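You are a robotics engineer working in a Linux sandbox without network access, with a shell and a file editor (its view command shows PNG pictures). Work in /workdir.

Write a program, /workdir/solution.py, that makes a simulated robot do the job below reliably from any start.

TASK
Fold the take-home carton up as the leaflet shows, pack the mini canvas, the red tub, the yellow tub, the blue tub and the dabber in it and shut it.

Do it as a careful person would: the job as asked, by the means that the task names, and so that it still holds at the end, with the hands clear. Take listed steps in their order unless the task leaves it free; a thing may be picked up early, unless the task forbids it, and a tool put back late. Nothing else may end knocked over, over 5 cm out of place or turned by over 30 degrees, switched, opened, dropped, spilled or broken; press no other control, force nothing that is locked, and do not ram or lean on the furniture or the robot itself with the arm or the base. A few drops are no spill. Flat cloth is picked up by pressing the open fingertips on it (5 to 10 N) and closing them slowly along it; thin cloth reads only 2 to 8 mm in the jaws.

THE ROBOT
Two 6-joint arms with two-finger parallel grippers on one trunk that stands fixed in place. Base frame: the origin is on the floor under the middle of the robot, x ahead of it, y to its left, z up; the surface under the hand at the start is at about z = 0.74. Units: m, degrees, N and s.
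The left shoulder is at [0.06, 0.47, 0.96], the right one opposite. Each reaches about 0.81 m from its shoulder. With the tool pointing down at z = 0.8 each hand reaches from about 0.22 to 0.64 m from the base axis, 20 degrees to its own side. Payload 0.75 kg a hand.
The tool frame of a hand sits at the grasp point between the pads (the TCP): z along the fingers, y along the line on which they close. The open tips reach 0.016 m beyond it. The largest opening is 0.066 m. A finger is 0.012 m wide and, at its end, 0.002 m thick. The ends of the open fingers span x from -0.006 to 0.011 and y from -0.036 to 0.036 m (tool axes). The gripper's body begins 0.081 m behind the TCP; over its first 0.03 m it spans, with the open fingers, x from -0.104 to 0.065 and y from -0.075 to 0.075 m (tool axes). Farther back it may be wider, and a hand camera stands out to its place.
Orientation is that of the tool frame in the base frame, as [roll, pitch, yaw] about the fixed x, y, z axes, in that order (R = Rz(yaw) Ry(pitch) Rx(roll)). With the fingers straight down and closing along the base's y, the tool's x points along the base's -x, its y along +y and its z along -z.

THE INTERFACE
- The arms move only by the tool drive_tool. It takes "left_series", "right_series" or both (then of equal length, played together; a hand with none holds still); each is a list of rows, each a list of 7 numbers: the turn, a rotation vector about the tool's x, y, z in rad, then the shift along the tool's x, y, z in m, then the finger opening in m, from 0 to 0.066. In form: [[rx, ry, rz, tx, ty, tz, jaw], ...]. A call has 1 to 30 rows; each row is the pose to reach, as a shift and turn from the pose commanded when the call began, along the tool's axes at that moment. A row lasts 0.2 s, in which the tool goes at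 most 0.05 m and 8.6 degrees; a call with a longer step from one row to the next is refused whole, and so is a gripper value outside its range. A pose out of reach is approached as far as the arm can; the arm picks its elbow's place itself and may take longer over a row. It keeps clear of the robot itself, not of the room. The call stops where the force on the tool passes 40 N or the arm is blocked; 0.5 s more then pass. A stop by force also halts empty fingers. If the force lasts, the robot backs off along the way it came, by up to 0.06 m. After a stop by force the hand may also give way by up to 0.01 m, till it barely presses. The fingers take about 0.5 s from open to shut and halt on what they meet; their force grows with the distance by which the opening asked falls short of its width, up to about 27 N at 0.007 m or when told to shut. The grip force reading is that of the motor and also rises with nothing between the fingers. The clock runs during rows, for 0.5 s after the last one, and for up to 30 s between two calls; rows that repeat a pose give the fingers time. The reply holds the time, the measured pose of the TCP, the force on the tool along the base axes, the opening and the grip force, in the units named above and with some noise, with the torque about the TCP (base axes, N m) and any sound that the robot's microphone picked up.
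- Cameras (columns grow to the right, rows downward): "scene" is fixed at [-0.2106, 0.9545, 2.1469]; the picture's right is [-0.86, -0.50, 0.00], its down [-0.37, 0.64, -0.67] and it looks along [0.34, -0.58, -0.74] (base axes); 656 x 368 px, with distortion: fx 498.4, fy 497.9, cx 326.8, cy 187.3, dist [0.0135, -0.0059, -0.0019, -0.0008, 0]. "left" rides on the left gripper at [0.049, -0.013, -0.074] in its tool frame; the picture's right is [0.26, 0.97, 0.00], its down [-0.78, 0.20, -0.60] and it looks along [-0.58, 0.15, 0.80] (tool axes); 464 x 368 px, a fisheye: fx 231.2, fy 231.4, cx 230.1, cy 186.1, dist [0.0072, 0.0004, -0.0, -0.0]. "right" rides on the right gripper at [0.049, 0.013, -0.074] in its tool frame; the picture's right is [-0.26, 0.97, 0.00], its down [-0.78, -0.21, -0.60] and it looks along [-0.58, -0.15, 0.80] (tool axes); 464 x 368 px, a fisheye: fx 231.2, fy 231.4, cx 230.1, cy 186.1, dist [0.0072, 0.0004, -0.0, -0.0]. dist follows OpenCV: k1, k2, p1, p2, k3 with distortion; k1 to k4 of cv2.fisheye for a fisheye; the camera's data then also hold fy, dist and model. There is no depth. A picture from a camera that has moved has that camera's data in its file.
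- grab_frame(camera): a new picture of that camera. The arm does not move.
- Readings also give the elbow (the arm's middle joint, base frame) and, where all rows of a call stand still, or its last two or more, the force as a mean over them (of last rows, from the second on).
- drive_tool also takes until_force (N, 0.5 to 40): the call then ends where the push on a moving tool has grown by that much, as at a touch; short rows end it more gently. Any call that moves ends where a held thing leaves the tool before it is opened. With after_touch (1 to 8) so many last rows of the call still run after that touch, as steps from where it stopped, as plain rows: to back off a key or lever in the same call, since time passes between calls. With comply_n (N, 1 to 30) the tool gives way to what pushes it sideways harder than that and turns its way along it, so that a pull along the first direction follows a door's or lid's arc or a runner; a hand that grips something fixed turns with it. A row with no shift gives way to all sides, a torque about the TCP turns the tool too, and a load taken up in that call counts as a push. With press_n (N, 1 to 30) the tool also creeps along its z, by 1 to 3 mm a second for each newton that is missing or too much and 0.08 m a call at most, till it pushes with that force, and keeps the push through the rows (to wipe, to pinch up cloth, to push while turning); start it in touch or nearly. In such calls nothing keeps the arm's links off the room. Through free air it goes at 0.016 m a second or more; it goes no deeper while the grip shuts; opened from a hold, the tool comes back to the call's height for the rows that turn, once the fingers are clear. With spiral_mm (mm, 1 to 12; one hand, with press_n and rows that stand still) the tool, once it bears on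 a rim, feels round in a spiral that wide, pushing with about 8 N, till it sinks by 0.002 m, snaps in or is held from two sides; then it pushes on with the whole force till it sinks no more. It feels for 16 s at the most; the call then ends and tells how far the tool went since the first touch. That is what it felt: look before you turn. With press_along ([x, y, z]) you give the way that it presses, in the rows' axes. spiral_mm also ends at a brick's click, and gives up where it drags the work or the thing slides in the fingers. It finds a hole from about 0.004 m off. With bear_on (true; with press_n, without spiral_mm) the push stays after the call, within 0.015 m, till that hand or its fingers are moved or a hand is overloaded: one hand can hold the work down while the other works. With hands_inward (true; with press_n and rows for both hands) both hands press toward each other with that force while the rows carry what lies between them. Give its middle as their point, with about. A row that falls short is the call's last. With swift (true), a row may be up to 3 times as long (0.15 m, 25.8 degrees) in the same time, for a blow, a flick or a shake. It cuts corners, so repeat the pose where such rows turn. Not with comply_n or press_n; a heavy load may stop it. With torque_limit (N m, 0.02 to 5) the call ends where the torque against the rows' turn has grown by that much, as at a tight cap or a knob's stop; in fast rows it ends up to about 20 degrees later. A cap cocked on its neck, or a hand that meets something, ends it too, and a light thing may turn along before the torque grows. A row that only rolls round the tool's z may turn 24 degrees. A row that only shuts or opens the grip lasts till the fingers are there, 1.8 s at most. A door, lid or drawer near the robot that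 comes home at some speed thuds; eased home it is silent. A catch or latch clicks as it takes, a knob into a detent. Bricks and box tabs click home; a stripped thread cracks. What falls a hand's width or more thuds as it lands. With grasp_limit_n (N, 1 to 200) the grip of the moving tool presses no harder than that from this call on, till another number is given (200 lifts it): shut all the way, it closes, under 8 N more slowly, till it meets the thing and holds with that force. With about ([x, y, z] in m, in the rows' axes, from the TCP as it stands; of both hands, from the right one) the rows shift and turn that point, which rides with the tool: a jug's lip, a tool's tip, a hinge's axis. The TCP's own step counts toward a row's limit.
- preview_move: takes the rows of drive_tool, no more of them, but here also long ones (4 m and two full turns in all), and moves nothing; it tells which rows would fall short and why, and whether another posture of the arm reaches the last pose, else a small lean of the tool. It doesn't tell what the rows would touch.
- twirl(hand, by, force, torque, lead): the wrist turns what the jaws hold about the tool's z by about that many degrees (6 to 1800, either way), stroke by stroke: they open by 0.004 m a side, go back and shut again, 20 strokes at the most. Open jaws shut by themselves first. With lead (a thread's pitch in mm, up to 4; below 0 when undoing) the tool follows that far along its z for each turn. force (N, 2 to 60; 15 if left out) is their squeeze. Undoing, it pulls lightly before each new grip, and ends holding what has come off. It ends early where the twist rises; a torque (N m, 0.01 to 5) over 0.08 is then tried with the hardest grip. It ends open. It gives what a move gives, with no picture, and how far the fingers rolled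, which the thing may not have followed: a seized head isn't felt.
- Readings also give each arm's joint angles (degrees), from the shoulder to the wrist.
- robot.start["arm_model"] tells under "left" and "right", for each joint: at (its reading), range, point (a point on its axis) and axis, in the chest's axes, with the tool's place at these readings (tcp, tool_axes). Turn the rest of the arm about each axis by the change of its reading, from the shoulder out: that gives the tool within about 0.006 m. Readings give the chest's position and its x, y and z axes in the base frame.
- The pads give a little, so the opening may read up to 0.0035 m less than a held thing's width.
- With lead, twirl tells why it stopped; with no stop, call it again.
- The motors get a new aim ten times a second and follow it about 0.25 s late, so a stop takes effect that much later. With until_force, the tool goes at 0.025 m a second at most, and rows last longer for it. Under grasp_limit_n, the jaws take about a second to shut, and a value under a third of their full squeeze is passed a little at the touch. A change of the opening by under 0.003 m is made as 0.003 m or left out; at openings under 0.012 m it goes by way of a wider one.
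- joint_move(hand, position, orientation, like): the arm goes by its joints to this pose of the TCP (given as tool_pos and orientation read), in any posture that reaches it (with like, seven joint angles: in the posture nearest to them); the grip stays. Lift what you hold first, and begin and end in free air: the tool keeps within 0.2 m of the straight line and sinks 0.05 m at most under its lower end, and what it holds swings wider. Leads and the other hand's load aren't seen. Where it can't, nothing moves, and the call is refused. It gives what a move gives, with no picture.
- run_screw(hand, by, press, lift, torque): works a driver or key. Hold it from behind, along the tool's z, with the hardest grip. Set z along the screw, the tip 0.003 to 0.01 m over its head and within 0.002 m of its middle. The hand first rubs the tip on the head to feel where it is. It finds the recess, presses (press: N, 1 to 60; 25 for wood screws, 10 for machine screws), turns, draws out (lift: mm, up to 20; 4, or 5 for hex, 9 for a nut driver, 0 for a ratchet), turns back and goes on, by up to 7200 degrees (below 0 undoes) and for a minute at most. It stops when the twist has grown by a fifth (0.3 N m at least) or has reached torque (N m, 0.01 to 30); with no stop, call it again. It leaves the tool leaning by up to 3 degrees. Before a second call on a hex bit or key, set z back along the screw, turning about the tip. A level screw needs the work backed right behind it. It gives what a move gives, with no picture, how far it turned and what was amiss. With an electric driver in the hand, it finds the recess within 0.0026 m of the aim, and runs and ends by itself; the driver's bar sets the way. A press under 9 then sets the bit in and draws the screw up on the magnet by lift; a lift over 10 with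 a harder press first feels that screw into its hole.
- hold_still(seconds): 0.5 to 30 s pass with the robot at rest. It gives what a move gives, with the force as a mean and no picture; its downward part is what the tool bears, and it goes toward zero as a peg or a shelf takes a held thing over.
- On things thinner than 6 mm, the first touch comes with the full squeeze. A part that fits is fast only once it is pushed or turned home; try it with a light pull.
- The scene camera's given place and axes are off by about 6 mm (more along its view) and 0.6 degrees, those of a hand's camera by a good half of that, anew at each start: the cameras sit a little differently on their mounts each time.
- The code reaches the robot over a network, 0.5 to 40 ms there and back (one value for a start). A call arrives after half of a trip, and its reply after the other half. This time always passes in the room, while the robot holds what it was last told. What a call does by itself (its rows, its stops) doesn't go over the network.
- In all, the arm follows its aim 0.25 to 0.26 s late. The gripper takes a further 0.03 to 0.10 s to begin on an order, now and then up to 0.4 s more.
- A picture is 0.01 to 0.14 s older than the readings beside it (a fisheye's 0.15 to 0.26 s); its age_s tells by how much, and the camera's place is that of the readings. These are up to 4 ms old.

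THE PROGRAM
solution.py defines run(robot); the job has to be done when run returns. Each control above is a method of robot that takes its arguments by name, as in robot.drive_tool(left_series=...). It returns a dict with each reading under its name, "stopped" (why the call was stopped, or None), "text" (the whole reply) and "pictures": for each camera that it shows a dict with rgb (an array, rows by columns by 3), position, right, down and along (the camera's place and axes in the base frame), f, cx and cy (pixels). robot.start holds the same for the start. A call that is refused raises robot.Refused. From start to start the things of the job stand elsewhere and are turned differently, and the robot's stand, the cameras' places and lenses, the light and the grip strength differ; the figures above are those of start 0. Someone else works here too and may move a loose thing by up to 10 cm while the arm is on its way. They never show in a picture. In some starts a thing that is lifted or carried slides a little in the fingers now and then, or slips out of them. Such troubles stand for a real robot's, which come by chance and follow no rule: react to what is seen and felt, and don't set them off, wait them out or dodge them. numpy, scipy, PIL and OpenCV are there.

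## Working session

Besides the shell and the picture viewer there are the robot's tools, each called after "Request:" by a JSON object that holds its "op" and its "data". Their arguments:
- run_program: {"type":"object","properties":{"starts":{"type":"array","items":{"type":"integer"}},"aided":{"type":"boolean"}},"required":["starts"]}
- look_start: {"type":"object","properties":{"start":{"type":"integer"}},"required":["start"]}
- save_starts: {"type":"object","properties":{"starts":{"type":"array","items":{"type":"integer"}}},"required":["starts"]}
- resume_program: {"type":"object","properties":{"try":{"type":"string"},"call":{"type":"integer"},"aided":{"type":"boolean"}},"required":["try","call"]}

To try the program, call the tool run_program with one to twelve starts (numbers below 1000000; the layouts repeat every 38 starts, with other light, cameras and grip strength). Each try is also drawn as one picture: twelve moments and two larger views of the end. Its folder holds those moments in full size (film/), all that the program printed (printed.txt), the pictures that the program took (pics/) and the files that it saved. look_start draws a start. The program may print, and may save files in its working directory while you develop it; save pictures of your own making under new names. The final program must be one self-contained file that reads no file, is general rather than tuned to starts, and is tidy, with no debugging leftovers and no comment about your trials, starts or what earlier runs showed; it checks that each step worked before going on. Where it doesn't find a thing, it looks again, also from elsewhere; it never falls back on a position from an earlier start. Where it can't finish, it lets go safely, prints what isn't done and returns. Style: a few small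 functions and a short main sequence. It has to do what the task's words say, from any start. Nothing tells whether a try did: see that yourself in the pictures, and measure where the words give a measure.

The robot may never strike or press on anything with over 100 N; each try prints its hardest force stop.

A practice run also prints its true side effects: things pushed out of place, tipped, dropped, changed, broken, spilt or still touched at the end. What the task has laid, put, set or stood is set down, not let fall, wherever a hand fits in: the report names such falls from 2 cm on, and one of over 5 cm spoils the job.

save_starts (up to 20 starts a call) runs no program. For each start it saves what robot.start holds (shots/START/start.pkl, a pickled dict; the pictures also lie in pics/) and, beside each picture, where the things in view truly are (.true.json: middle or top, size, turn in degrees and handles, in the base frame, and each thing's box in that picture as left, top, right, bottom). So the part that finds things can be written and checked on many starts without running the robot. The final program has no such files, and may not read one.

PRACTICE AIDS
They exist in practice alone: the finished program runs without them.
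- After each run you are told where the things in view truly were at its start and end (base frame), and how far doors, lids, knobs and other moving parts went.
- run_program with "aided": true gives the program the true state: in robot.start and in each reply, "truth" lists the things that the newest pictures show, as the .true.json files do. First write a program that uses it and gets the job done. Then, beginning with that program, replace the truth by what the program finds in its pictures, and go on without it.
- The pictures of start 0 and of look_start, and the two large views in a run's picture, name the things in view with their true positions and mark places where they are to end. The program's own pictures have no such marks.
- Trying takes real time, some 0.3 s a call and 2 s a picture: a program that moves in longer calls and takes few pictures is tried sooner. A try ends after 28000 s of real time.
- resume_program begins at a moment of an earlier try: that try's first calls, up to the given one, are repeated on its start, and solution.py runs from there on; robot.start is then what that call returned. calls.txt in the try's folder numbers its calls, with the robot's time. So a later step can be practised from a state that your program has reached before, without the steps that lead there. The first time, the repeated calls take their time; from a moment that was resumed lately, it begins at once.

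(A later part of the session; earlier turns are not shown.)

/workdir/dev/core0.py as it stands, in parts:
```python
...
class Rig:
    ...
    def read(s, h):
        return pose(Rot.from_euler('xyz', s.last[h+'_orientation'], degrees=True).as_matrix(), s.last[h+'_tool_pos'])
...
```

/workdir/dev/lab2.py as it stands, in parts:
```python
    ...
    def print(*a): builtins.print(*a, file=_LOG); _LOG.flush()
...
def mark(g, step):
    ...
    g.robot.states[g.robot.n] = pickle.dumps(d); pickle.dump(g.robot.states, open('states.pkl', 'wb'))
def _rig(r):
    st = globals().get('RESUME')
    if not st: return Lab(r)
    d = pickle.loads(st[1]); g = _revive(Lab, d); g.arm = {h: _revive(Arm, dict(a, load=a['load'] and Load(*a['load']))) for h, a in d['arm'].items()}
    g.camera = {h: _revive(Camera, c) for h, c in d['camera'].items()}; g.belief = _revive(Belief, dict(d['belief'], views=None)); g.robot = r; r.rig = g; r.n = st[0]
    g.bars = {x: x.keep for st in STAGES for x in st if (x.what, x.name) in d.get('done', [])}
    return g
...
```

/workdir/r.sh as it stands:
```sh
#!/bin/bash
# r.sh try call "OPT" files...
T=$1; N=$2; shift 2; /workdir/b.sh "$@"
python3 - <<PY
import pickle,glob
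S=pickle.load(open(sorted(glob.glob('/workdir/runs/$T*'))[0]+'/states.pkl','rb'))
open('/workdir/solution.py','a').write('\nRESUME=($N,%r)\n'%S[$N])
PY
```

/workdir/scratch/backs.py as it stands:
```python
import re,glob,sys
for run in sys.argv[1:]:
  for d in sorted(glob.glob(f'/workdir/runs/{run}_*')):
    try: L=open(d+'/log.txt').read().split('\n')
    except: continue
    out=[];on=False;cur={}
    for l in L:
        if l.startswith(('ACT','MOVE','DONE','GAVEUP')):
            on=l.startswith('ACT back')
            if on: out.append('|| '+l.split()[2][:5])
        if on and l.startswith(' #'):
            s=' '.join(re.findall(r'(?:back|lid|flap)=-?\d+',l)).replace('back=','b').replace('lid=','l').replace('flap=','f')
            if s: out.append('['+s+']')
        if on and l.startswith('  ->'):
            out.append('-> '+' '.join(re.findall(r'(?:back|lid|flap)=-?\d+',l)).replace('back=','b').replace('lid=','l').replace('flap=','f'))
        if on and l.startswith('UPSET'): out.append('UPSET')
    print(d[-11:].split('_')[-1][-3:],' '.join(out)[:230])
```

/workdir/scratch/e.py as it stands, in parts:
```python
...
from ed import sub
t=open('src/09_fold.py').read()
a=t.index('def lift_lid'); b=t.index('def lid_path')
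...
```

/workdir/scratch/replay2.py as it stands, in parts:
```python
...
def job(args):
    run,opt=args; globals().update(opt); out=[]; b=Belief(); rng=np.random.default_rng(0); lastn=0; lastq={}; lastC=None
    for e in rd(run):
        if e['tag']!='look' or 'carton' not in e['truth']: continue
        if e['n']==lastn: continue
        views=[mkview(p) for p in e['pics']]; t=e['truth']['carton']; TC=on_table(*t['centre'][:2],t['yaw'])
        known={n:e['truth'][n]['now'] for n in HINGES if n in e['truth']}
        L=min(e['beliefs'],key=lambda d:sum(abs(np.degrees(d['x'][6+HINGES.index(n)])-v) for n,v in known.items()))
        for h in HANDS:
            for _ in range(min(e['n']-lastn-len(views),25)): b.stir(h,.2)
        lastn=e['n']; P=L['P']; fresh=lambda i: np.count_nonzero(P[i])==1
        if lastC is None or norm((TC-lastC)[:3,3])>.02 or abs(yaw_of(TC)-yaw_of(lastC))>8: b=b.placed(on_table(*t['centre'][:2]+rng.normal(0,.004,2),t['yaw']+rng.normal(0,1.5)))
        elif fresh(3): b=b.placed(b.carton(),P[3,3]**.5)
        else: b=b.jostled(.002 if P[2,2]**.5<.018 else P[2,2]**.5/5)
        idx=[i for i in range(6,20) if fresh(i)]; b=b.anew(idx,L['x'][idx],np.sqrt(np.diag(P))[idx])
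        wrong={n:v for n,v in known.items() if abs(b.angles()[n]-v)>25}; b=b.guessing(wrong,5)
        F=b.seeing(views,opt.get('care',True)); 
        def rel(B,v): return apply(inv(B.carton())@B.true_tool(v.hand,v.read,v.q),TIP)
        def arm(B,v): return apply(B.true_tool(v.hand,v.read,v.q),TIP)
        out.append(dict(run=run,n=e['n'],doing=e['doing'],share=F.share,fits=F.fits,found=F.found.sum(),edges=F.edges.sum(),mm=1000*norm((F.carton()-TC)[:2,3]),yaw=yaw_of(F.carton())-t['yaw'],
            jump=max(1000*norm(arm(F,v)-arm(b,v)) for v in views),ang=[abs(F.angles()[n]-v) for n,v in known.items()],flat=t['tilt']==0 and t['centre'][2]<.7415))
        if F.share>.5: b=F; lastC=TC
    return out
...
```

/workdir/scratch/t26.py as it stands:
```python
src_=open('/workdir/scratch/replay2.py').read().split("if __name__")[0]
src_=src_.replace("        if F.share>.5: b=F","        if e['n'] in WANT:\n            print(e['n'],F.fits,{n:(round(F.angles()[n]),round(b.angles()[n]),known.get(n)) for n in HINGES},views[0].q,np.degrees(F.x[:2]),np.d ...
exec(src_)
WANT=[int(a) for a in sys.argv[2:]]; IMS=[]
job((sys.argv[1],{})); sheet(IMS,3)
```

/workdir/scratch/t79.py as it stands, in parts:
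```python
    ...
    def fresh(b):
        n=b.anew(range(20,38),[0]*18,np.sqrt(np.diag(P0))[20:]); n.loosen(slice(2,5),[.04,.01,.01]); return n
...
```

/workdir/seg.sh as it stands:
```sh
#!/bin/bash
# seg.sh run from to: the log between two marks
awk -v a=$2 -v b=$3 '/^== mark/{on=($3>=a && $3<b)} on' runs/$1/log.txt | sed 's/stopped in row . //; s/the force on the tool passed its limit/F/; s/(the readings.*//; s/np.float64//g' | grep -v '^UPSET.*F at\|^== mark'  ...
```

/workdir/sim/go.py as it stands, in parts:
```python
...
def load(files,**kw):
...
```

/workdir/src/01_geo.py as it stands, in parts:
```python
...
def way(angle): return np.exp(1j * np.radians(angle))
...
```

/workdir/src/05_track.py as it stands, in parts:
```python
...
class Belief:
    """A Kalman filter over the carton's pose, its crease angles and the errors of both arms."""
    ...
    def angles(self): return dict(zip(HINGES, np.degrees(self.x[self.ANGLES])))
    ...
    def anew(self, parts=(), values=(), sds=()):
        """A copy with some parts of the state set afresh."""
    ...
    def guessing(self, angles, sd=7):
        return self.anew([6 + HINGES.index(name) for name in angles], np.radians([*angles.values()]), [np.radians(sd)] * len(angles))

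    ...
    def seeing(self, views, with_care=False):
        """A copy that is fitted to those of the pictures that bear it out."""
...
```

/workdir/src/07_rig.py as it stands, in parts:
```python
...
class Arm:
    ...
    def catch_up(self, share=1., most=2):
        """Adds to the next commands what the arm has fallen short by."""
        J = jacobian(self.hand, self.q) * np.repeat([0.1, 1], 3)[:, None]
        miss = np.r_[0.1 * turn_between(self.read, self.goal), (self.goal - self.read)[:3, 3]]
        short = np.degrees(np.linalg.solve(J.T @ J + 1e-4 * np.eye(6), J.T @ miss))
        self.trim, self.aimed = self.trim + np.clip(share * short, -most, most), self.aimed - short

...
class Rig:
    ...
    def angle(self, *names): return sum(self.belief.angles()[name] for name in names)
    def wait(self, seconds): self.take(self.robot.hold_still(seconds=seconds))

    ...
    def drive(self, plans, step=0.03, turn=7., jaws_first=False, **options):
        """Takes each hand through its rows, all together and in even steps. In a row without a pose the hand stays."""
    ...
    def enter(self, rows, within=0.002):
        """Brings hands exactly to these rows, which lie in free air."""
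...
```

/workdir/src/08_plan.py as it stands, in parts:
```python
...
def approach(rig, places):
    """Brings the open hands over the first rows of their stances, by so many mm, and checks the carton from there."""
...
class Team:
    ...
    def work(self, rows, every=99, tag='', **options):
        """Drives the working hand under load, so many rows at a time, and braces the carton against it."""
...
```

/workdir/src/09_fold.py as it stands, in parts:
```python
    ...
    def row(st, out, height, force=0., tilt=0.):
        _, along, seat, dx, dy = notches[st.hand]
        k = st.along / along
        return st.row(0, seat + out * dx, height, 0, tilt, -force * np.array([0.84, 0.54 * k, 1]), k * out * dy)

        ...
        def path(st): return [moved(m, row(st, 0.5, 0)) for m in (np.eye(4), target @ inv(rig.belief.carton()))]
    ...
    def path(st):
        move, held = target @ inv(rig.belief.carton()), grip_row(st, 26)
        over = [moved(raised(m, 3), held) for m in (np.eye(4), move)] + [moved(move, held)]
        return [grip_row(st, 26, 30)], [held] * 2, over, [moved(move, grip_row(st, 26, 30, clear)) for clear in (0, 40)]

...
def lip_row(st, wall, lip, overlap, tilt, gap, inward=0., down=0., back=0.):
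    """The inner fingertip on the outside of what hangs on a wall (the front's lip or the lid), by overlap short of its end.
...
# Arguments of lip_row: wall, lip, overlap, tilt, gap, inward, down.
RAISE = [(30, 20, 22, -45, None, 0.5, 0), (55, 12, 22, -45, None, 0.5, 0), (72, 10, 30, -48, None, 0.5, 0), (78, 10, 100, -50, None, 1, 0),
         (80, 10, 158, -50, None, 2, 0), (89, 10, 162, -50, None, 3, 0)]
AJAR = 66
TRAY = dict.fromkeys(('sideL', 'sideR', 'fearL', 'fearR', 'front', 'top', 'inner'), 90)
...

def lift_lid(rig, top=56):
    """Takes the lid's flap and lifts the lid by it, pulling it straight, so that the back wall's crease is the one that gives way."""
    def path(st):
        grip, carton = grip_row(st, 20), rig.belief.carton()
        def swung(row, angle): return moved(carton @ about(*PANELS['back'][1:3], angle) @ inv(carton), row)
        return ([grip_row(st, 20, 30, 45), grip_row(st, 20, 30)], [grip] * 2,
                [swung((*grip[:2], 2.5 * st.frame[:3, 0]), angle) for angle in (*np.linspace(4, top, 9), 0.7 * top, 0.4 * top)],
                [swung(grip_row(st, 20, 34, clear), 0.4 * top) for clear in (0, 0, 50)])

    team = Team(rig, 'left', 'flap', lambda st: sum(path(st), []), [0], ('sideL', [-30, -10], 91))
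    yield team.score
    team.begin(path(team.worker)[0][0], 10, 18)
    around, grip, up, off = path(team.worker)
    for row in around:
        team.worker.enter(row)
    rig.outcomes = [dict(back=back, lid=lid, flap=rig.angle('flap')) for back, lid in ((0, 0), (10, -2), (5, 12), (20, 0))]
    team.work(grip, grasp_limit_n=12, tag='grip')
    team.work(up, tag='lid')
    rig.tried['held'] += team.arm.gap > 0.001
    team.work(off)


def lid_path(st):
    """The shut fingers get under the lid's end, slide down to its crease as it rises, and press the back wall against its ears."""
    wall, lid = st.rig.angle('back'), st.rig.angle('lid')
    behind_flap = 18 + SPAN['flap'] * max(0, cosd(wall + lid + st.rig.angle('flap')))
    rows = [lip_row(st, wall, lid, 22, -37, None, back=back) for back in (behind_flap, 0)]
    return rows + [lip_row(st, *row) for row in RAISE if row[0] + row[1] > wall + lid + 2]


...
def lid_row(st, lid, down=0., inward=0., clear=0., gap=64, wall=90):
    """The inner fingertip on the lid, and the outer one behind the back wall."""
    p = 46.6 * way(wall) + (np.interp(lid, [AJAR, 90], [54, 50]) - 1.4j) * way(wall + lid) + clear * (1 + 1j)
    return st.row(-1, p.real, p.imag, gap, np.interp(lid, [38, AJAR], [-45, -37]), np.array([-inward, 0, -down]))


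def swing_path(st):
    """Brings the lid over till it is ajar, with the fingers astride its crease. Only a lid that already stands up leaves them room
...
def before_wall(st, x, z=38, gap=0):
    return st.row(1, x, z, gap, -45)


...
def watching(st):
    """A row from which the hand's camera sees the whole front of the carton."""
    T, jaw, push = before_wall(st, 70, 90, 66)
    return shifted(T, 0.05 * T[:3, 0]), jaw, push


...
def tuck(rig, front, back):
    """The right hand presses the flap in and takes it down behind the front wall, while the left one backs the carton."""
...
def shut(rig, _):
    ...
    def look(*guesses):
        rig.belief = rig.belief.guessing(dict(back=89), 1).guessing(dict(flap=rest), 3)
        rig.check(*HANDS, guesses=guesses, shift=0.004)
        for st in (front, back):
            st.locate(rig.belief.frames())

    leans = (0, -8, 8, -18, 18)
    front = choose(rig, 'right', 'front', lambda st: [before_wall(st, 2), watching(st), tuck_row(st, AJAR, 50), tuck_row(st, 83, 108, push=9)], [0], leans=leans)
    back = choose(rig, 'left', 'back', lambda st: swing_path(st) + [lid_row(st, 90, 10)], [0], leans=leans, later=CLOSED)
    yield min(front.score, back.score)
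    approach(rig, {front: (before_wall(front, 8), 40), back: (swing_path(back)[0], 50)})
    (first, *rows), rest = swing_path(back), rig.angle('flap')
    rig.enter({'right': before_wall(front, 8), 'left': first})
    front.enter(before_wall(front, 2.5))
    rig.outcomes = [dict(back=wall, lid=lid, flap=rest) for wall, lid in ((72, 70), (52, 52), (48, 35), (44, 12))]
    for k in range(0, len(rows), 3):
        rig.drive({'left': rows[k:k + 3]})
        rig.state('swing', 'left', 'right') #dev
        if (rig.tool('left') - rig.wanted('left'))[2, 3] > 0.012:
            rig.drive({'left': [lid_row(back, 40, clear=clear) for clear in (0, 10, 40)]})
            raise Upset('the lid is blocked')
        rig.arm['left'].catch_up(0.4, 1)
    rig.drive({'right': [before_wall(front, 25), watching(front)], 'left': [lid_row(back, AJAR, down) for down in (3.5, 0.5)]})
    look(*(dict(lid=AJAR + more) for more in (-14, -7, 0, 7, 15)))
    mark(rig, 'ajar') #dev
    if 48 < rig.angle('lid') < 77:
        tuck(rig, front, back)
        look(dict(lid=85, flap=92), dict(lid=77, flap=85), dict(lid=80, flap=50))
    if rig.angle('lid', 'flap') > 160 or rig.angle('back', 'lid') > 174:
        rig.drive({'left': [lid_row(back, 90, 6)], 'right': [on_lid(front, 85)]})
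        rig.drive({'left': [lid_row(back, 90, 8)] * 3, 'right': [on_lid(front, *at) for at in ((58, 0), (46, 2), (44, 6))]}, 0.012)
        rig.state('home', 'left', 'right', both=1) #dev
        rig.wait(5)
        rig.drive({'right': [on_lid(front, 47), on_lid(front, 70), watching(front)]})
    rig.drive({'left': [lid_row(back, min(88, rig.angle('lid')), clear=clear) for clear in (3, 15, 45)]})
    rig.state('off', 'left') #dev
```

View /workdir/scratch/a.png

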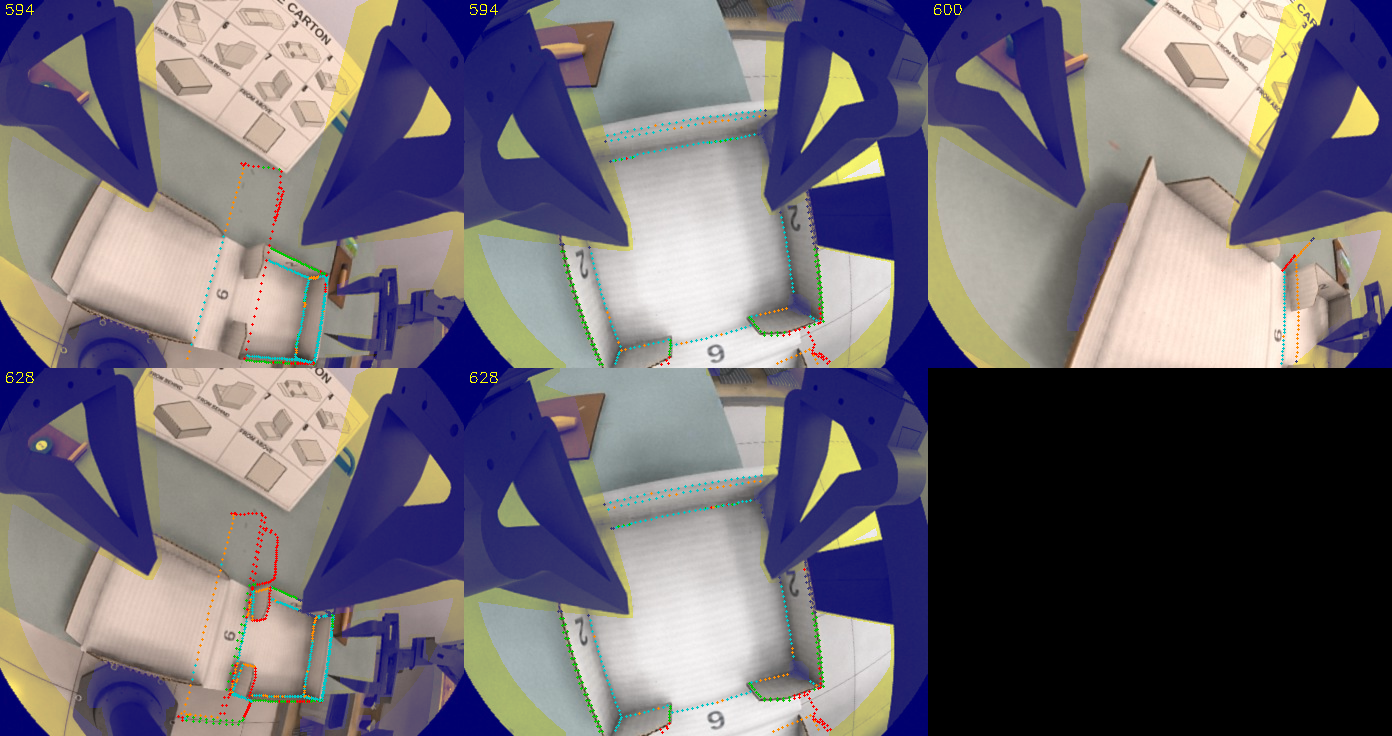

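```bash
cd /workdir; python3 - <<'EOF'
import sys; sys.path.insert(0,'scratch'); from ed import sub
f='/workdir/scratch/replay2.py'
sub(f,"""        idx=[i for i in range(6,20) if fresh(i)]; b=b.anew(idx,L['x'][idx],np.sqrt(np.diag(P))[idx])
        wrong={n:v for n,v in known.items() if abs(b.angles()[n]-v)>25}; b=b.guessing(wrong,5)
""","""        cands=[]
        for L in e['beliefs'][:9]:
            P=L['P']; idx=[i for i in range(6,20) if fresh(i) or abs(L['x'][i]-b.x[i])>.12]; c=b.anew(idx,L['x'][idx],np.maximum(np.sqrt(np.diag(P)),.02)[idx])
            if not any(abs(c.angles()[n]-v)>30 for n,v in known.items()): cands.append(c)
        if not cands: cands=[c.guessing({n:v for n,v in known.items() if abs(c.angles()[n]-v)>25},5)]
        b=max(cands,key=lambda c:c.seeing(views).score) if len(cands)>1 else cands[0]
""")
EOF
cat > scratch/cmp2.py <<'EOF'
import pickle,re,numpy as np
R=pickle.load(open('scratch/replay2.pkl','rb'))
old={}
for run in {r['run'] for r in R}:
    for l in open(f'runs/{run}/log.txt'):
        m=re.match(r' see (\d+) (\w+) ([\d.]+) (.*)',l)
        if m: old.setdefault((run,int(m[1])),(float(m[3]),m[4]))
sh=np.array([(r['share'],old[r['run'],r['n']][0]) for r in R]); print(sh.mean(0),(sh<.75).sum(0),(sh<.65).sum(0))
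for r in R:
    o=old[r['run'],r['n']]
    if o[0]-r['share']>.06 or r['share']<.68: print(r['run'],r['n'],r['doing'],'%.2f'%r['share'],r['fits'],'mm%.0f'%r['mm'],'| old',o)
for run in sorted({r['run'] for r in R}): print(run,[round(r['mm']) for r in R if r['run']==run][::4])
EOF
time python3 scratch/replay2.py 058_start23,058_start25,057_start76,057_start79 "care=True"; python3 scratch/cmp2.py
```

```text
care=True 530 share mean 0.8333 <.75: 52 <.65: 14 mm [ 5.6  9.3 12.4] jump [0.8 1.7 2.9] ang 1.60 >8: 231
[0.83329877 0.8275283 ] [52 63] [14 18]
058_start25 185 fold_ear 0.68 0.78x92 0.68x230 mm6 | old (0.72, '0.79x81 0.72x223 top+4 bearL-11')
058_start25 413 carry 0.81 0.31x39 0.81x244 mm7 | old (0.92, '0.89x44 0.92x252 top+9 inner-7 mm+8')
058_start25 572 search 0.66 0.52x6 0.66x67 mm10 | old (0.78, '0.55x6 0.78x64 top+11 inner-6 mm+10')
058_start25 678 shut 0.56 0.34x50 0.56x233 mm8 | old (0.51, '0.24x50 0.51x182 top+5 lid+4 flap+4 mm+32 yaw+5')
058_start25 694 shut 0.69 0.69x306 0.11x45 mm6 | old (0.8, '0.85x264 0.80x303 lid+9 flap+17')
057_start76 544 search 0.64 0.50x8 0.64x67 mm12 | old (0.58, '0.50x10 0.58x77 top+10 inner-6 mm+12')
057_start76 557 place 0.61 0.58x17 0.61x110 mm11 | old (0.58, '0.57x17 0.58x110 top+10 inner-6 flap+4 mm+12')
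057_start79 282 lift 0.65 0.65x73 mm3 | old (0.68, '0.68x72 front+10 top-17 inner+5 mm+8')
057_start79 326 roll_front 0.63 0.63x111 mm4 | old (0.59, '0.59x111 top+10 inner-4')
057_start79 745 carry 0.75 0.75x195 mm5 | old (0.82, '0.82x195 top+5 inner-6')
057_start79 771 raise_back 0.45 0.45x258 0.43x153 mm26 | old (0.58, '0.51x246 0.58x398 top+7 inner-5 mm+11')
057_start79 774 raise_back 0.47 0.30x252 0.47x364 mm7 | old (0.56, '0.43x234 0.56x347 top+7 inner-4 lid+31 mm+10')
057_start79 777 raise_back 0.28 0.28x248 mm22 | old (0.39, '0.39x237 top+7 inner-4 lid+32 mm+15')
057_start79 784 raise_back 0.47 0.21x138 0.47x281 mm9 | old (0.75, '0.69x109 0.75x258 top+6 inner-5 lid+30')
057_start79 787 raise_back 0.53 0.35x210 0.53x323 mm8 | old (0.67, '0.60x198 0.67x311 top+7 inner-4 lid+29')
057_start79 790 raise_back 0.60 0.60x202 mm10 | old (0.56, '0.56x204 top+7 lid+29')
057_start79 820 search 0.66 0.47x4 0.66x36 mm6 | old (0.59, '0.38x4 0.59x36 top+5 inner-5 wingL+4 mm+13')
057_start79 832 place 0.57 0.55x10 0.57x110 mm4 | old (0.58, '0.43x12 0.58x117 top+5 inner-5 back+4 mm+14')
057_start79 840 carry 0.68 0.68x163 mm4 | old (0.67, '0.67x159 top+5 inner-5 back+4 mm+12')
057_start79 929 search 0.64 0.65x16 0.64x61 mm5 | old (0.6, '0.41x10 0.60x47 top+5 inner-4 mm+21')
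057_start79 962 shut 0.54 0.55x28 0.54x278 mm8 | old (0.39, '0.08x48 0.39x258 top-5 inner+6 back+30 lid+31 bearL+7 bearR+4 mm+94 yaw+4')
057_start79 972 shut 0.58 0.58x402 0.34x184 mm8 | old (0.63, '0.51x203 0.63x302 top-5 inner+7 lid-8 wingR-5')
057_start76 [3, 6, 8, 9, 8, 8, 9, 7, 8, 10, 8, 8, 7, 9, 8, 8, 10, 6, 8, 10, 10, 10, 9, 8]
057_start79 [5, 5, 5, 4, 6, 4, 2, 4, 3, 4, 4, 4, 4, 4, 5, 5, 6, 7, 8, 5, 3, 5, 3, 3, 4, 9, 3, 6, 5, 5, 26, 8, 3, 4, 3, 7, 8, 9, 6]
058_start23 [0, 2, 3, 3, 4, 4, 3, 4, 3, 2, 2, 5, 3, 4, 3, 3, 4, 4, 4, 2, 3, 4, 6, 3, 4, 6, 4, 4, 6, 5, 3, 7, 5, 4, 7, 5]
058_start25 [8, 8, 6, 6, 8, 6, 6, 6, 6, 6, 5, 6, 6, 6, 6, 6, 7, 6, 7, 7, 7, 4, 7, 7, 6, 5, 3, 5, 8, 7, 6, 8, 7, 4, 11]
real	1m49.390s
user	2m55.053s
sys	0m0.291s
```

```bash
cd /workdir; python3 scratch/backs.py 058 | head -50; W=190 ./seg.sh 058_start23 559 612; python3 - <<'EOF'
import pickle,glob,re,numpy as np
out=[]
for d in sorted(glob.glob('runs/05[678]_start*')):
    S=pickle.load(open(d+'/states.pkl','rb'))
    for n in re.findall(r'== mark (\d+) ajar',open(d+'/log.txt').read())[:3]:
        x=pickle.loads(S[int(n)])['belief']['x']; out.append(f"{d[5:8]}_{d[14:]}:{np.degrees(x[10]):.0f}")
print(*out)
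R=pickle.load(open('scratch/replay2.pkl','rb'))
for r in R:
    if r['doing']=='shut' and r['n'] in (666,643,950): print(r['run'],r['n'],r['fits'],r['mm'])
EOF
```

```text
t20 || lift_ [l2 f66] -> b10 || raise [l12 f70] [b79 l5] [b91] -> b30 l4 f72
t21 || lift_ [f65] [l6 f68] -> b6 || raise [l19] [b75 l12] [b86] -> b28 l11 f72
t22 || lift_ [l2 f64] -> b9 || raise [l12 f68] [b81 l6] [b91] -> b34 f72
t23 || lift_ [f65] [l4] -> b8 || raise [b6] -> l-5 f58 || lift_ [l-4 f56] [l3] -> l2 f52 || raise -> l-3 || lift_ [l-4 f54] [l3] -> f58 || raise ->  || lift_ [l-4 f55] [l3] -> l3 || raise -> b4 l-4 || lift_ [l-4 f57] [l3] -> l3 f53 ||
t24 || lift_ [l3] -> b8 || raise [l13] [b82 l6] [b91 l8] -> b34
t25 || lift_ [l2 f67] -> b7 f64 || raise [l12 f70] [b82 l5] [b91 l12] -> b35 f73
t26 || lift_ [l3] -> b5 || raise [l13] [b81 l5] [b91 l8] -> b34 f71
t27 || lift_ [f66] [l2 f64] -> b9 || raise [l12 f68] [b81 l6] [b91 l9] -> b33 f72
t28 || lift_ [l2 f62] -> b9 f59 || raise [l12 f64] [b83 l5] [b91 l8] -> b32 f66
t29 || lift_ [f62] [l3 f58] -> b7 || raise [l12 f68] [b80 l6] [b91 l9] -> b30 l6 f62
t30 || lift_ [l2 f64] -> b8 f61 || raise [l12 f68] [b82 l5] [b91 l11] -> b34 f71
t31 || lift_ [l2 f66] -> b8 || raise [l12 f69] [b81 l6] [b91 l8] -> b35 f73
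ACT back lift_lid 8.8
 stances flap l along 0 lean -8 tilt 0 side 1 score 8.8; sideL r along -30 lean 0 tilt 0 side 1 score 14.8;
 see 562 lr 0.84 0.83x155 0.84x388 top+8 inner-10
 see 565 l 0.85 0.85x153 top+8 inner-10
 #570 grip /8 | l [7 335 20] e[2 -1 -1] F[-4 0 2] gap 2.3/14 | hold 15 | flap=65 | [0.397, -0.084, 0.741] 0.0 0
 #571 lid /8 | l [5 306 114] e[-0 -5 4] F[7 -3 0] gap 2.3/13 | hold 19 | lid=4 | [0.396, -0.085, 0.741] 0.0 0
 see 576 lr 0.89 0.90x161 0.89x444 top+9 inner-9
  -> 576 t=795 [ 0.406 -0.083] 0 top=89(80) inner=89(99) back=8(nan)
ACT back raise_back 9.5
 stances back l along 0 lean 0 tilt 0 side 1 score 14.2; sideL r along -30 lean -30 tilt 0 side -1 score 9.5;
 see 579 lr 0.84 0.81x199 0.84x356 top+9 inner-9
 see 583 l 0.80 0.80x190 top+9 inner-9
 #586 raise /10 | l [-3 194 189] e[-3 6 1] F[-2 1 -3] gap 0.0/26 | hold 19 | | [0.403, -0.083, 0.741] 1.0 0
 #587 raise /10 | l [-5 102 76] e[-5 -5 2] F[-6 6 3] gap 0.0/26 | hold 17 | back=6 | [0.403, -0.083, 0.741] 1.0 0
 #588 raise /10 | l [-2 89 74] e[-2 -7 4] F[-8 6 3] gap 0.0/26 | hold 18 | | [0.403, -0.083, 0.741] 1.0 0
 see 594 lr 0.83 0.83x278 0.83x456 top+9 inner-9 mm+7
  -> 594 t=822 [ 0.403 -0.076] -1 top=89(80) inner=89(99) lid=-5(nan) flap=58(nan) sideR=88(89)
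ACT back lift_lid 12.5
 stances flap l along 0 lean -8 tilt 0 side 1 score 12.5; sideL r along -30 lean 0 tilt 0 side -1 score 14.6;
 see 597 lr 0.78 0.78x154 0.78x251 top+9 inner-9 flap+5
 see 600 l 0.80 0.80x156 top+9 inner-9 flap+5
 #605 grip /8 | l [4 336 32] e[-1 -2 -2] F[-3 -0 -0] gap 2.3/15 | hold 16 | lid=-4 flap=56 | [0.399, -0.083, 0.741] 0.0 0
 #606 lid /8 | l [5 302 128] e[0 -5 4] F[6 -3 -1] gap 2.3/14 | hold 17 | lid=3 | [0.399, -0.084, 0.741] 0.0 0
 see 611 lr 0.91 0.91x176 0.91x286 top+9 inner-10
  -> 611 t=844 [ 0.399 -0.08 ] -2 top=89(80) inner=89(99) lid=2(nan) flap=52(56)
ACT back raise_back 10.3
 stances back l along 0 lean 8 tilt 0 side 1 score 13.4; sideL r along -30 lean -30 tilt 0 side -1 score 10.3;
 see 614 lr 0.84 0.83x263 0.84x417 top+8 inner-10
 see 617 l 0.82 0.82x245 top+8 inner-10
 #620 raise /9 | l [-4 194 191] e[0 6 2] F[-1 1 -4] gap 0.0/24 | hold 16 | | [0.395, -0.085, 0.741] 0.0 0
 #621 raise /9 | l [-8 101 77] e[-3 -6 2] F[-8 6 4] gap 0.0/24 | hold 15 | | [0.395, -0.085, 0.741] 0.0 0
 #622 raise /10 | l [-6 89 75] e[-1 -7 4] F[-8 7 3] gap 0.0/24 | hold 17 | | [0.395, -0.085, 0.741] 0.0 0
 see 628 lr 0.84 0.83x253 0.84x426 top+9 inner-10
  -> 628 t=868 [ 0.399 -0.079] -1 top=89(80) inner=89(99) lid=-3(nan)
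056_77:59 056_82:59 056_83:63 056_85:63 056_86:66 056_87:56 056_92:61 056_93:60 056_94:62 056_95:65 057_121:51 057_124:61 057_76:60 057_78:60 057_79:51 057_79:61 057_80:62 057_81:64 057_84:63 057_88:65 057_89:65 057_90:65 057_91:63 058_20:63 058_21:65 058_22:67 058_24:66 058_25:52 058_25:89 058_26:63 058_27:58 058_28:60 058_29:65 058_30:69 058_31:64
058_start25 666 0.74x260 0.76x508 6.9424152542776465
057_start76 643 0.70x247 0.76x494 7.945668036302068
057_start79 950 0.71x208 0.74x416 4.637620448223457
```

```bash
cd /workdir; W=190 ./seg.sh 057_start79 735 822; python3 scratch/t26.py 058_start25 666 >/dev/null; cp scratch/a.png scratch/b1.png; python3 scratch/t26.py 057_start76 643 > /dev/null; python3 -c "
import cv2,numpy as np
cv2.imwrite('scratch/a.png',np.hstack([cv2.imread('scratch/b1.png')[:,:928],cv2.imread('scratch/a.png')[:,:928]]))"
```

```text
 here 0.5; (0,0,0) 1.0 (-1,0,0) 1.9 (-1,-1,0) -9.4 (-1,0,-1) 4.7
MOVE carry [ 0.428 -0.085] -10
 stances sideL r along 20 lean 8 tilt 0 side 1 score 14.5;
 see 745 r 0.82 0.82x195 top+5 inner-6
 see 753 lr 0.86 0.79x35 0.86x276 top+5 inner-7
  -> 753 t=976 [ 0.426 -0.082] -10 inner=89(95)
ACT back raise_back 3.0
 stances back l along 0 lean 0 tilt 0 side 1 score 3.0; sideL r along -30 lean -30 tilt 0 side -1 score 9.6;
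 see 756 lr 0.80 0.78x156 0.80x276 top+4 inner-7
 see 760 l 0.76 0.76x163 top+4 inner-7 flap+4
 #763 raise /1 | l [1 188 179] e[2 1 -9] F[-2 2 -4] gap 0.0/22 | hold 16 | lid=14 flap=56 | [0.434, -0.081, 0.741] -13.0 0
 #764 raise /1 | l [-1 104 71] e[-1 -1 -3] F[-3 3 5] gap 0.0/23 | hold 18 | back=77 lid=6 | [0.434, -0.081, 0.741] -13.0 0
 #765 raise /1 | l [-4 90 66] e[-4 -5 -4] F[-10  6  4] gap 0.0/23 | hold 19 | back=89 | [0.434, -0.081, 0.741] -13.0 0
 see 771 lr 0.58 0.51x246 0.58x398 top+7 inner-5 mm+11
  -> 771 t=1003 [ 0.435 -0.079] -10 top=91(84) lid=31(nan)
ACT back raise_back 10.6
 stances back l along 0 lean 8 tilt 0 side 1 score 13.9; sideL r along -30 lean -30 tilt 0 side -1 score 10.6;
 see 774 lr 0.56 0.43x234 0.56x347 top+7 inner-4 lid+31 mm+10
WRONG 774 {'lid': 31}
 see 774 lr 0.41 0.41x356 0.30x114 top+7 inner-4 lid+31
 see 777 l 0.39 0.39x237 top+7 inner-4 lid+32 mm+15
 see 777 l 0.34 0.34x185 top+7 inner-4 lid+32 mm+15
UPSET 777 the carton does not look as expected
 see 784 lr 0.75 0.69x109 0.75x258 top+6 inner-5 lid+30
WRONG 784 {'lid': 30}
  -> 784 t=1019 [ 0.449 -0.079] -12 lid=30(-0)
ACT back raise_back 10.3
 stances back l along 0 lean -8 tilt 0 side 1 score 13.4; sideL r along -30 lean -30 tilt 0 side -1 score 10.3;
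 see 787 lr 0.67 0.60x198 0.67x311 top+7 inner-4 lid+29
WRONG 787 {'lid': 29}
 see 790 l 0.56 0.56x204 top+7 lid+29
WRONG 790 {'lid': 29}
 see 790 l 0.57 0.57x208 top+7 lid+29
WRONG 790 {'lid': 29}
 #793 raise /2 | l [3 187 192] e[-2 -1 4] F[-0 0 -4] gap 0.0/22 | hold 23 | top=84 | [0.456, -0.073, 0.741] -13.0 0
 #794 raise /2 | l [2 99 75] e[-3 -7 1] F[3 0 2] gap 0.0/23 | hold 21 | back=19 | [0.456, -0.073, 0.741] -13.0 0
 #795 raise /2 | l [-1 88 67] e[-6 -7 -3] F[-10  4  2] gap 0.0/23 | hold 20 | | [0.457, -0.072, 0.741] -13.0 0
 see 801 lr 0.83 0.86x248 0.83x385 top+4 inner-7
  -> 801 t=1043 [ 0.465 -0.078] -12 inner=88(95) back=18(nan) lid=-0(nan) wingL=100(nan) wingR=90(nan)
ACT back raise_back 10.6
 stances back l along 0 lean 0 tilt 0 side 1 score 14.7; sideL r along -30 lean -30 tilt 0 side -1 score 10.6;
 see 804 lr 0.78 0.79x198 0.78x307 top+4 inner-7
 see 806 l 0.71 0.71x196 inner-6 flap+4 mm+7
 #809 raise /4 | l [-7 183 188] e[-7 -5 -0] F[-1 -1 -5] gap 0.0/22 | hold 22 | | [0.472, -0.075, 0.741] -12.0 0
 #810 raise /4 | l [2 99 77] e[2 -6 4] F[2 2 4] gap 0.0/22 | hold 21 | back=87 | [0.472, -0.075, 0.741] -12.0 0
 #811 raise /4 | l [0 94 69] e[1 0 -1] F[-13  8  3] gap 0.0/23 | hold 21 | back=91 lid=9 | [0.472, -0.075, 0.741] -12.0 0
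 see 817 lr 0.72 0.68x295 0.72x440 top+5 inner-5 mm+13
  -> 817 t=1067 [ 0.468 -0.07 ] -10 back=39(nan)
DONE 2 1067
ACT mini canvas search 4
 see 820 lr 0.59 0.38x4 0.59x36 top+5 inner-5 wingL+4 mm+13
 sighted mini canvas 0.03 [0.7375 0.655  0.74  ] 90 true [0.686, -0.398, 0.754] -26.0
 sighted mini canvas 0.62 [ 0.6775 -0.3925  0.74  ] -24 true [0.686, -0.398, 0.754] -26.0
 sighted red tub 0.47 [0.43  0.335 0.746] 0 true [0.439, 0.335, 0.756] -82.0
 sighted red tub -0.05 [ 0.2825 -0.545   0.74  ] 0 true [0.439, 0.335, 0.756] -82.0
 sighted yellow tub 0.60 [0.5   0.345 0.746] 0 true [0.51, 0.345, 0.756] -42.0
 sighted yellow tub 0.12 [ 0.6725 -0.4025  0.74  ] 0 true [0.51, 0.345, 0.756] -42.0
 sighted blue tub 0.58 [0.57  0.355 0.746] 0 true [0.581, 0.355, 0.756] -2.0
 sighted blue tub -0.05 [ 0.2825 -0.545   0.74  ] 0 true [0.581, 0.355, 0.756] -2.0
 sighted dabber 0.21 [0.34  0.435 0.74 ] 96 true [0.632, -0.499, 0.754] 64.0
 sighted dabber 0.56 [ 0.625 -0.49   0.746] 66 true [0.632, -0.499, 0.754] 64.0
  -> 820 t=1072 [ 0.468 -0.07 ] -10
ACT mini canvas pick 10.9
 pick mini canvas right lean -15 take 7.0 put 12.4
 sighted mini canvas 0.69 [ 0.6815 -0.3925  0.74  ] -24 true [0.686, -0.398, 0.754] -26.0
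 sighted mini canvas 0.53 [ 0.6905 -0.3945  0.74  ] -30 true [0.686, -0.398, 0.754] -26.0
 #827 low | r [282 -277  14] e[4 3 13] F[-18 -7  2] gap 65.7/0 | lid=0 | [0.478, -0.078, 0.741] -11.0 0
 #828 grip | r [285 -276  14] e[6 4 12] F[15 5 3] gap 50.5/12 | | [0.478, -0.078, 0.741] -11.0 0
  -> 829 t=1085 [ 0.468 -0.07 ] -10
```

View /workdir/scratch/a.png

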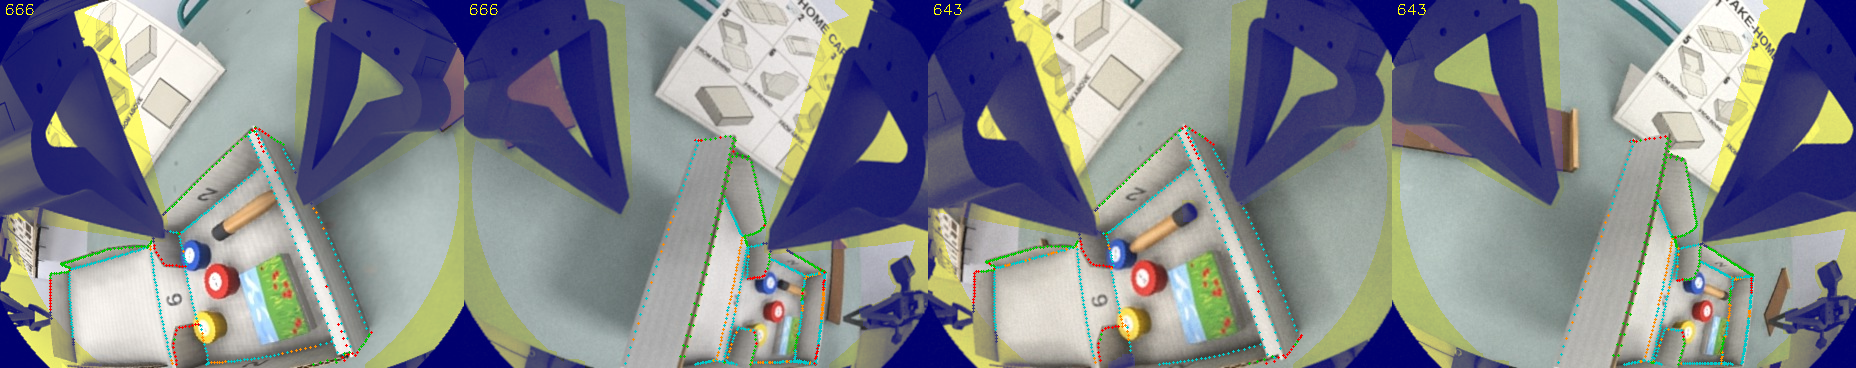

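```bash
cd /workdir; python3 - <<'EOF'
import sys; sys.path.insert(0,'scratch'); from ed import sub
f='09_fold.py'
sub(f,'''RAISE = [(30, 20, 22, -45, None, 0.5, 0), (55, 12, 22, -45, None, 0.5, 0), (72, 10, 30, -48, None, 0.5, 0), (78, 10, 100, -50, None, 1, 0),
         (80, 10, 158, -50, None, 2, 0), (89, 10, 162, -50, None, 3, 0)]
''','''RAISE = [(8, 2, 22, -42, None, 3, 0), (13, 5, 22, -45, None, 3, 0), (21, 11, 22, -45, None, 2, 0), (30, 20, 22, -45, None, 0.5, 0),
         (55, 12, 22, -45, None, 0.5, 0), (72, 10, 30, -48, None, 0.5, 0), (78, 10, 100, -50, None, 1, 0), (80, 10, 158, -50, None, 2, 0),
         (89, 10, 162, -50, None, 3, 0)]
''')
sub(f,'''def lift_lid(rig, top=56):
    """Takes the lid's flap and lifts the lid by it, pulling it straight, so that the back wall's crease is the one that gives way."""
    def path(st):
''','''def lift_lid(rig):
    """Takes the lid's flap and lifts the lid by it, pulling it straight, so that the back wall's crease is the one that gives way."""
    top = 58 + 6 * min(2, rig.tried['held'])

    def path(st):
''')
sub(f,'''    team.work(up, tag='lid')
    rig.tried['held'] += team.arm.gap > 0.001
    team.work(off)
''','''    team.work(up[:-2], tag='lid')
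    rig.wait(4)
    team.work(up[-2:], tag='lid')
    rig.tried['held'] += team.arm.gap > 0.001
    team.work(off)
''')
sub(f,'''    rows = [lip_row(st, wall, lid, 22, -37, None, back=back) for back in (behind_flap, 0)]
    return rows + [lip_row(st, *row) for row in RAISE if row[0] + row[1] > wall + lid + 2]
''','''    rows = [lip_row(st, wall, lid, 22, -37, None, back=behind_flap), lip_row(st, wall, lid, 22, -40, None, 3 * (wall + lid < 25))]
    return rows + [lip_row(st, *row) for row in RAISE if row[0] + row[1] > wall + lid + 2]
''')
sub(f,'''    approach(rig, {front: (before_wall(front, 8), 40), back: (swing_path(back)[0], 50)})
    (first, *rows), rest = swing_path(back), rig.angle('flap')
    rig.enter({'right': before_wall(front, 8), 'left': first})
    front.enter(before_wall(front, 2.5))
''','''    approach(rig, {front: (before_wall(front, 16), 40), back: (swing_path(back)[0], 50)})
    (first, *rows), rest, tucked = swing_path(back), rig.angle('flap'), rig.angle('back', 'lid') > 160
    rig.enter({'right': before_wall(front, 16), 'left': first})
    front.enter(before_wall(front, 2.5))
''')
sub(f,'''    rig.drive({'right': [before_wall(front, 25), watching(front)], 'left': [lid_row(back, AJAR, down) for down in (3.5, 0.5)]})
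    look(*(dict(lid=AJAR + more) for more in (-14, -7, 0, 7, 15)))
    mark(rig, 'ajar') #dev
    if 48 < rig.angle('lid') < 77:
        tuck(rig, front, back)
        look(dict(lid=85, flap=92), dict(lid=77, flap=85), dict(lid=80, flap=50))
    if rig.angle('lid', 'flap') > 160 or rig.angle('back', 'lid') > 174:
''','''    rig.drive({'right': [before_wall(front, 25)]})
    for _ in range(2):
        rig.drive({'right': [watching(front)] * 2, 'left': [lid_row(back, AJAR, down) for down in (3.5, 0.5)]})
        look(*(dict(lid=AJAR + more) for more in (-14, -7, 0, 7, 15)))
        if rig.angle('lid') > 57:
            break
        rig.arm['left'].catch_up(0.5, 1)
    mark(rig, 'ajar') #dev
    if 48 < rig.angle('lid') < 77:
        tuck(rig, front, back)
        look(dict(lid=85, flap=92), dict(lid=77, flap=85), dict(lid=80, flap=50))
        tucked = True
    if tucked and (rig.angle('lid', 'flap') > 160 or rig.angle('back', 'lid') > 174):
''')
sub('/workdir/dev/lab2.py',"def _rig(r):\n","""def _grown(d):
    if len(d['x']) == 50: return d
    b = Belief(); at = [*range(20), *range(26, 35), *range(41, 50)]; b.x[at] = d['x']; b.P[np.ix_(at, at)] = d['P']; return dict(d, x=b.x, P=b.P)
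def _rig(r):
""")
sub('/workdir/dev/lab2.py',"dict(d['belief'], views=None)","dict(_grown(d['belief']), views=None)")
EOF
./r.sh 058_start23 576 "dict(log=1,until=900)"
```

```text
(no output)
```

Request:
{"op": "resume_program", "data": {"try": "058_start23", "call": 576, "aided": true}}

```text
start 23: the program ran to its end; ended at 919 s after 85 calls; force stops 4, the hardest at 40 N; side effects: none; picture: runs/059_start23/film.png
truly, at the start (base frame, m): take-home carton middle [0.453, -0.007, 0.741], turned -7.0 degrees; mini canvas middle [0.618, -0.324, 0.754], turned -107.0 degrees; take-home carton inside top [0.453, -0.006, 0.743], turned -7.0 degrees; red tub middle [0.546, 0.577, 0.756], turned 175.0 degrees; yellow tub middle [0.54, 0.505, 0.756], turned -145.0 degrees; blue tub middle [0.534, 0.434, 0.756], turned -105.0 degrees; dabber middle [0.51, -0.286, 0.754], turned -17.0 degrees; take-home carton left front ear middle [0.324, -0.115, 0.741], turned to -0.0 degrees (shut 90.0, open 0.0); take-home carton left side middle [0.338, 0.006, 0.741], turned to 0.0 degrees (shut 90.0, open 0.0); take-home carton front wall middle [0.439, -0.127, 0.741], turned to -0.0 degrees (shut 90.0, open 0.0); take-home carton wall top middle [0.435, -0.154, 0.741], turned to -0.0 degrees (shut 90.0, open 0.0); take-home carton inner wall middle [0.432, -0.181, 0.741], turned to 0.0 degrees (shut 90.0, open 0.0); take-home carton left lid wing middle [0.376, 0.243, 0.741], turned to 0.0 degrees (shut 90.0, open 0.0); take-home carton left back ear middle [0.353, 0.126, 0.741], turned to 0.0 degrees (shut 90.0, open 0.0); take-home carton right front ear middle [0.553, -0.143, 0.741], turned to -0.0 degrees (shut 90.0, open 0.0); take-home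 carton lid middle [0.481, 0.227, 0.741], turned to 0.0 degrees (shut 90.0, open 0.0)
truly, at the end (base frame, m): take-home carton middle [0.382, -0.064, 0.741], turned -10.0 degrees; mini canvas middle [0.625, -0.332, 0.754], turned -104.0 degrees; take-home carton inside top [0.382, -0.063, 0.743], turned -10.0 degrees; red tub middle [0.546, 0.577, 0.756], turned 175.0 degrees; yellow tub middle [0.54, 0.505, 0.756], turned -145.0 degrees; blue tub middle [0.534, 0.434, 0.756], turned -105.0 degrees; dabber middle [0.515, -0.299, 0.754], turned -14.0 degrees; take-home carton wall top middle [0.366, -0.156, 0.79], turned to 80.4 degrees (shut 90.0, open 0.0); take-home carton lid flap middle [0.438, 0.246, 0.847], turned to 55.1 degrees (shut 90.0, open 0.0); take-home carton inner wall middle [0.366, -0.153, 0.767], turned to 98.6 degrees (shut 90.0, open 0.0); take-home carton front wall middle [0.365, -0.16, 0.766], turned to 89.5 degrees (shut 90.0, open 0.0); take-home carton left side middle [0.292, -0.048, 0.766], turned to 88.8 degrees (shut 90.0, open 0.0); take-home carton right front ear middle [0.427, -0.167, 0.766], turned to 89.6 degrees (shut 90.0, open 0.0); take-home carton right side middle [0.473, -0.081, 0.766], turned to 88.7 degrees (shut 90.0, open 0.0); take-home carton left back ear middle [0.334, 0.036, 0.766], turned to 95.8 degrees (shut 90.0, open 0.0); take-home carton right back ear middle [0.462, 0.013, 0.766], turned to 96.4 degrees (shut 90.0, open 0.0)
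truly, parts that move: take-home carton left front ear turns from 90 (shut) to 0 (open) degrees: -0 at the start, -9.5 to 143.1 on the way, 89.6 at the end; take-home carton left side turns from 90 (shut) to 0 (open) degrees: 0 at the start, -0.1 to 139.1 on the way, 88.8 at the end; take-home carton front wall turns from 90 (shut) to 0 (open) degrees: -0 at the start, -0.1 to 91.6 on the way, 89.5 at the end; take-home carton wall top turns from 90 (shut) to 0 (open) degrees: -0 at the start, -0 to 100.2 on the way, 80.4 at the end; take-home carton inner wall turns from 90 (shut) to 0 (open) degrees: 0 at the start, 0 to 109.1 on the way, 98.6 at the end; take-home carton left lid wing turns from 90 (shut) to 0 (open) degrees: 0 at the start, -0.8 to 172 on the way, 94.6 at the end; take-home carton left back ear turns from 90 (shut) to 0 (open) degrees: 0 at the start, -9.5 to 172 on the way, 95.8 at the end; take-home carton right front ear turns from 90 (shut) to 0 (open) degrees: -0 at the start, -11.3 to 135.9 on the way, 89.6 at the end
```

```bash
cd /workdir; W=190 ./seg.sh 059_start23 0 9999
```

```text
 here -22.1; (0,0,0) -22.4 (-1,0,0) -12.8 (-1,-1,0) -27.8 (-1,0,-1) 2.5 (0,0,-1) -14.1 (-1,-1,-1) -27.3 (-1,1,-1) 8.5
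MOVE carry [ 0.384 -0.065] -10
 stances sideL r along 20 lean 8 tilt 0 side 1 score 14.5;
 see 578 r 0.84 0.84x221 top+9 inner-9
 see 586 lr 0.87 0.84x137 0.87x392 top+11 inner-7
  -> 586 t=808 [ 0.381 -0.065] -10 top=92(80) inner=92(99)
ACT back lift_lid 7.8
 stances flap l along 0 lean -18 tilt 0 side 1 score 7.8; sideL r along -30 lean 0 tilt 0 side 1 score 14.8;
 see 589 lr 0.85 0.88x158 0.85x400 top+11 inner-7
 see 593 l 0.87 0.87x159 top+11 inner-7
 #598 grip /9 | l [4 330 51] e[-0 -2 -2] F[-4 1 2] gap 2.3/14 | hold 17 | lid=-2 | [0.377, -0.067, 0.741] -10.0 0
 #599 lid /9 | l [3 169 233] e[-2 -8 5] F[-10 15 -7] gap 2.3/13 | hold 19 | lid=10 flap=59 | [0.375, -0.068, 0.741] -10.0 0
 #601 lid /9 | l [5 288 147] e[1 -5 5] F[7 -4 -0] gap 2.3/13 | hold 18 | lid=2 flap=63 | [0.377, -0.068, 0.741] -11.0 0
 see 606 lr 0.83 0.91x170 0.83x466 top+9 inner-9
  -> 606 t=835 [ 0.384 -0.067] -10 top=89(80) inner=89(99) back=21(nan)
ACT back raise_back 7.5
 stances back l along 0 lean 0 tilt 0 side 1 score 14.3; sideL r along -30 lean -30 tilt 0 side -1 score 7.5;
 see 609 lr 0.79 0.78x232 0.79x393 top+9 inner-9
 see 612 l 0.76 0.76x222 top+9 inner-9
 #615 raise /8 | l [-3 251 147] e[-3 3 3] F[-1 1 -6] gap 0.0/25 | hold 13 | lid=-4 flap=59 | [0.381, -0.067, 0.741] -10.0 0
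 #616 raise /10 | l [1 109 133] e[1 -1 2] F[1 0 3] gap 0.0/26 | hold 14 | back=14 | [0.381, -0.067, 0.741] -10.0 0
 #617 raise /11 | l [-4 86 75] e[-3 -9 4] F[-9 5 3] gap 0.0/26 | hold 18 | | [0.381, -0.067, 0.741] -10.0 0
 see 623 lr 0.86 0.88x297 0.86x479 top+11 inner-7
  -> 623 t=863 [ 0.385 -0.063] -11 top=91(80) inner=92(99) back=14(nan) lid=-5(nan)
ACT back raise_back 8.4
 stances back l along 0 lean -8 tilt 0 side 1 score 10.7; sideL r along -30 lean -30 tilt 0 side -1 score 8.4;
 see 626 lr 0.83 0.82x183 0.83x347 top+11 inner-7 flap+4
 see 630 l 0.82 0.82x177 top+11 inner-7 flap+4
 #633 raise /11 | l [1 282 100] e[-4 -7 5] F[1 1 -5] gap 0.0/26 | hold 19 | flap=52 | [0.383, -0.064, 0.741] -10.0 0
 #634 raise /11 | l [11 141 203] e[6 7 4] F[-9 5 -1] gap 0.0/26 | hold 18 | | [0.383, -0.064, 0.741] -10.0 0
 #635 raise /11 | l [1 85 75] e[-4 -11  4] F[-7 5 4] gap 0.0/26 | hold 15 | back=6 | [0.383, -0.064, 0.741] -10.0 0
 see 641 lr 0.86 0.87x228 0.86x414 top+11 inner-7
  -> 641 t=889 [ 0.387 -0.059] -11 top=92(80) inner=92(99) back=8(nan) flap=56(nan) wingL=90(nan)
ACT back lift_lid 10.9
 stances flap l along 0 lean -18 tilt 0 side 1 score 10.9; sideL r along -30 lean -15 tilt 0 side -1 score 14.3;
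 see 644 lr 0.85 0.81x151 0.85x253 top+12 inner-7 flap+5
 see 648 l 0.82 0.82x151 top+12 inner-7 flap+5
 #653 grip /13 | l [5 335 32] e[0 -3 -1] F[-1 -1 3] gap 2.3/14 | hold 18 | flap=57 | [0.382, -0.064, 0.741] -10.0 0
 #654 lid /13 | l [3 168 237] e[-2 -6 5] F[-10 12 -7] gap 2.3/13 | hold 19 | lid=8 flap=52 | [0.38, -0.063, 0.741] -9.0 0
 #656 lid /13 | l [5 295 140] e[0 -5 5] F[6 -3 -0] gap 2.3/13 | hold 21 | lid=0 flap=55 | [0.381, -0.064, 0.741] -10.0 0
 see 661 lr 0.89 0.90x172 0.89x321 front+4 top+10 inner-8
  -> 661 t=919 [ 0.386 -0.06 ] -11 front=93(90) top=91(80) inner=91(99) back=23(nan) lid=-1(nan)
```

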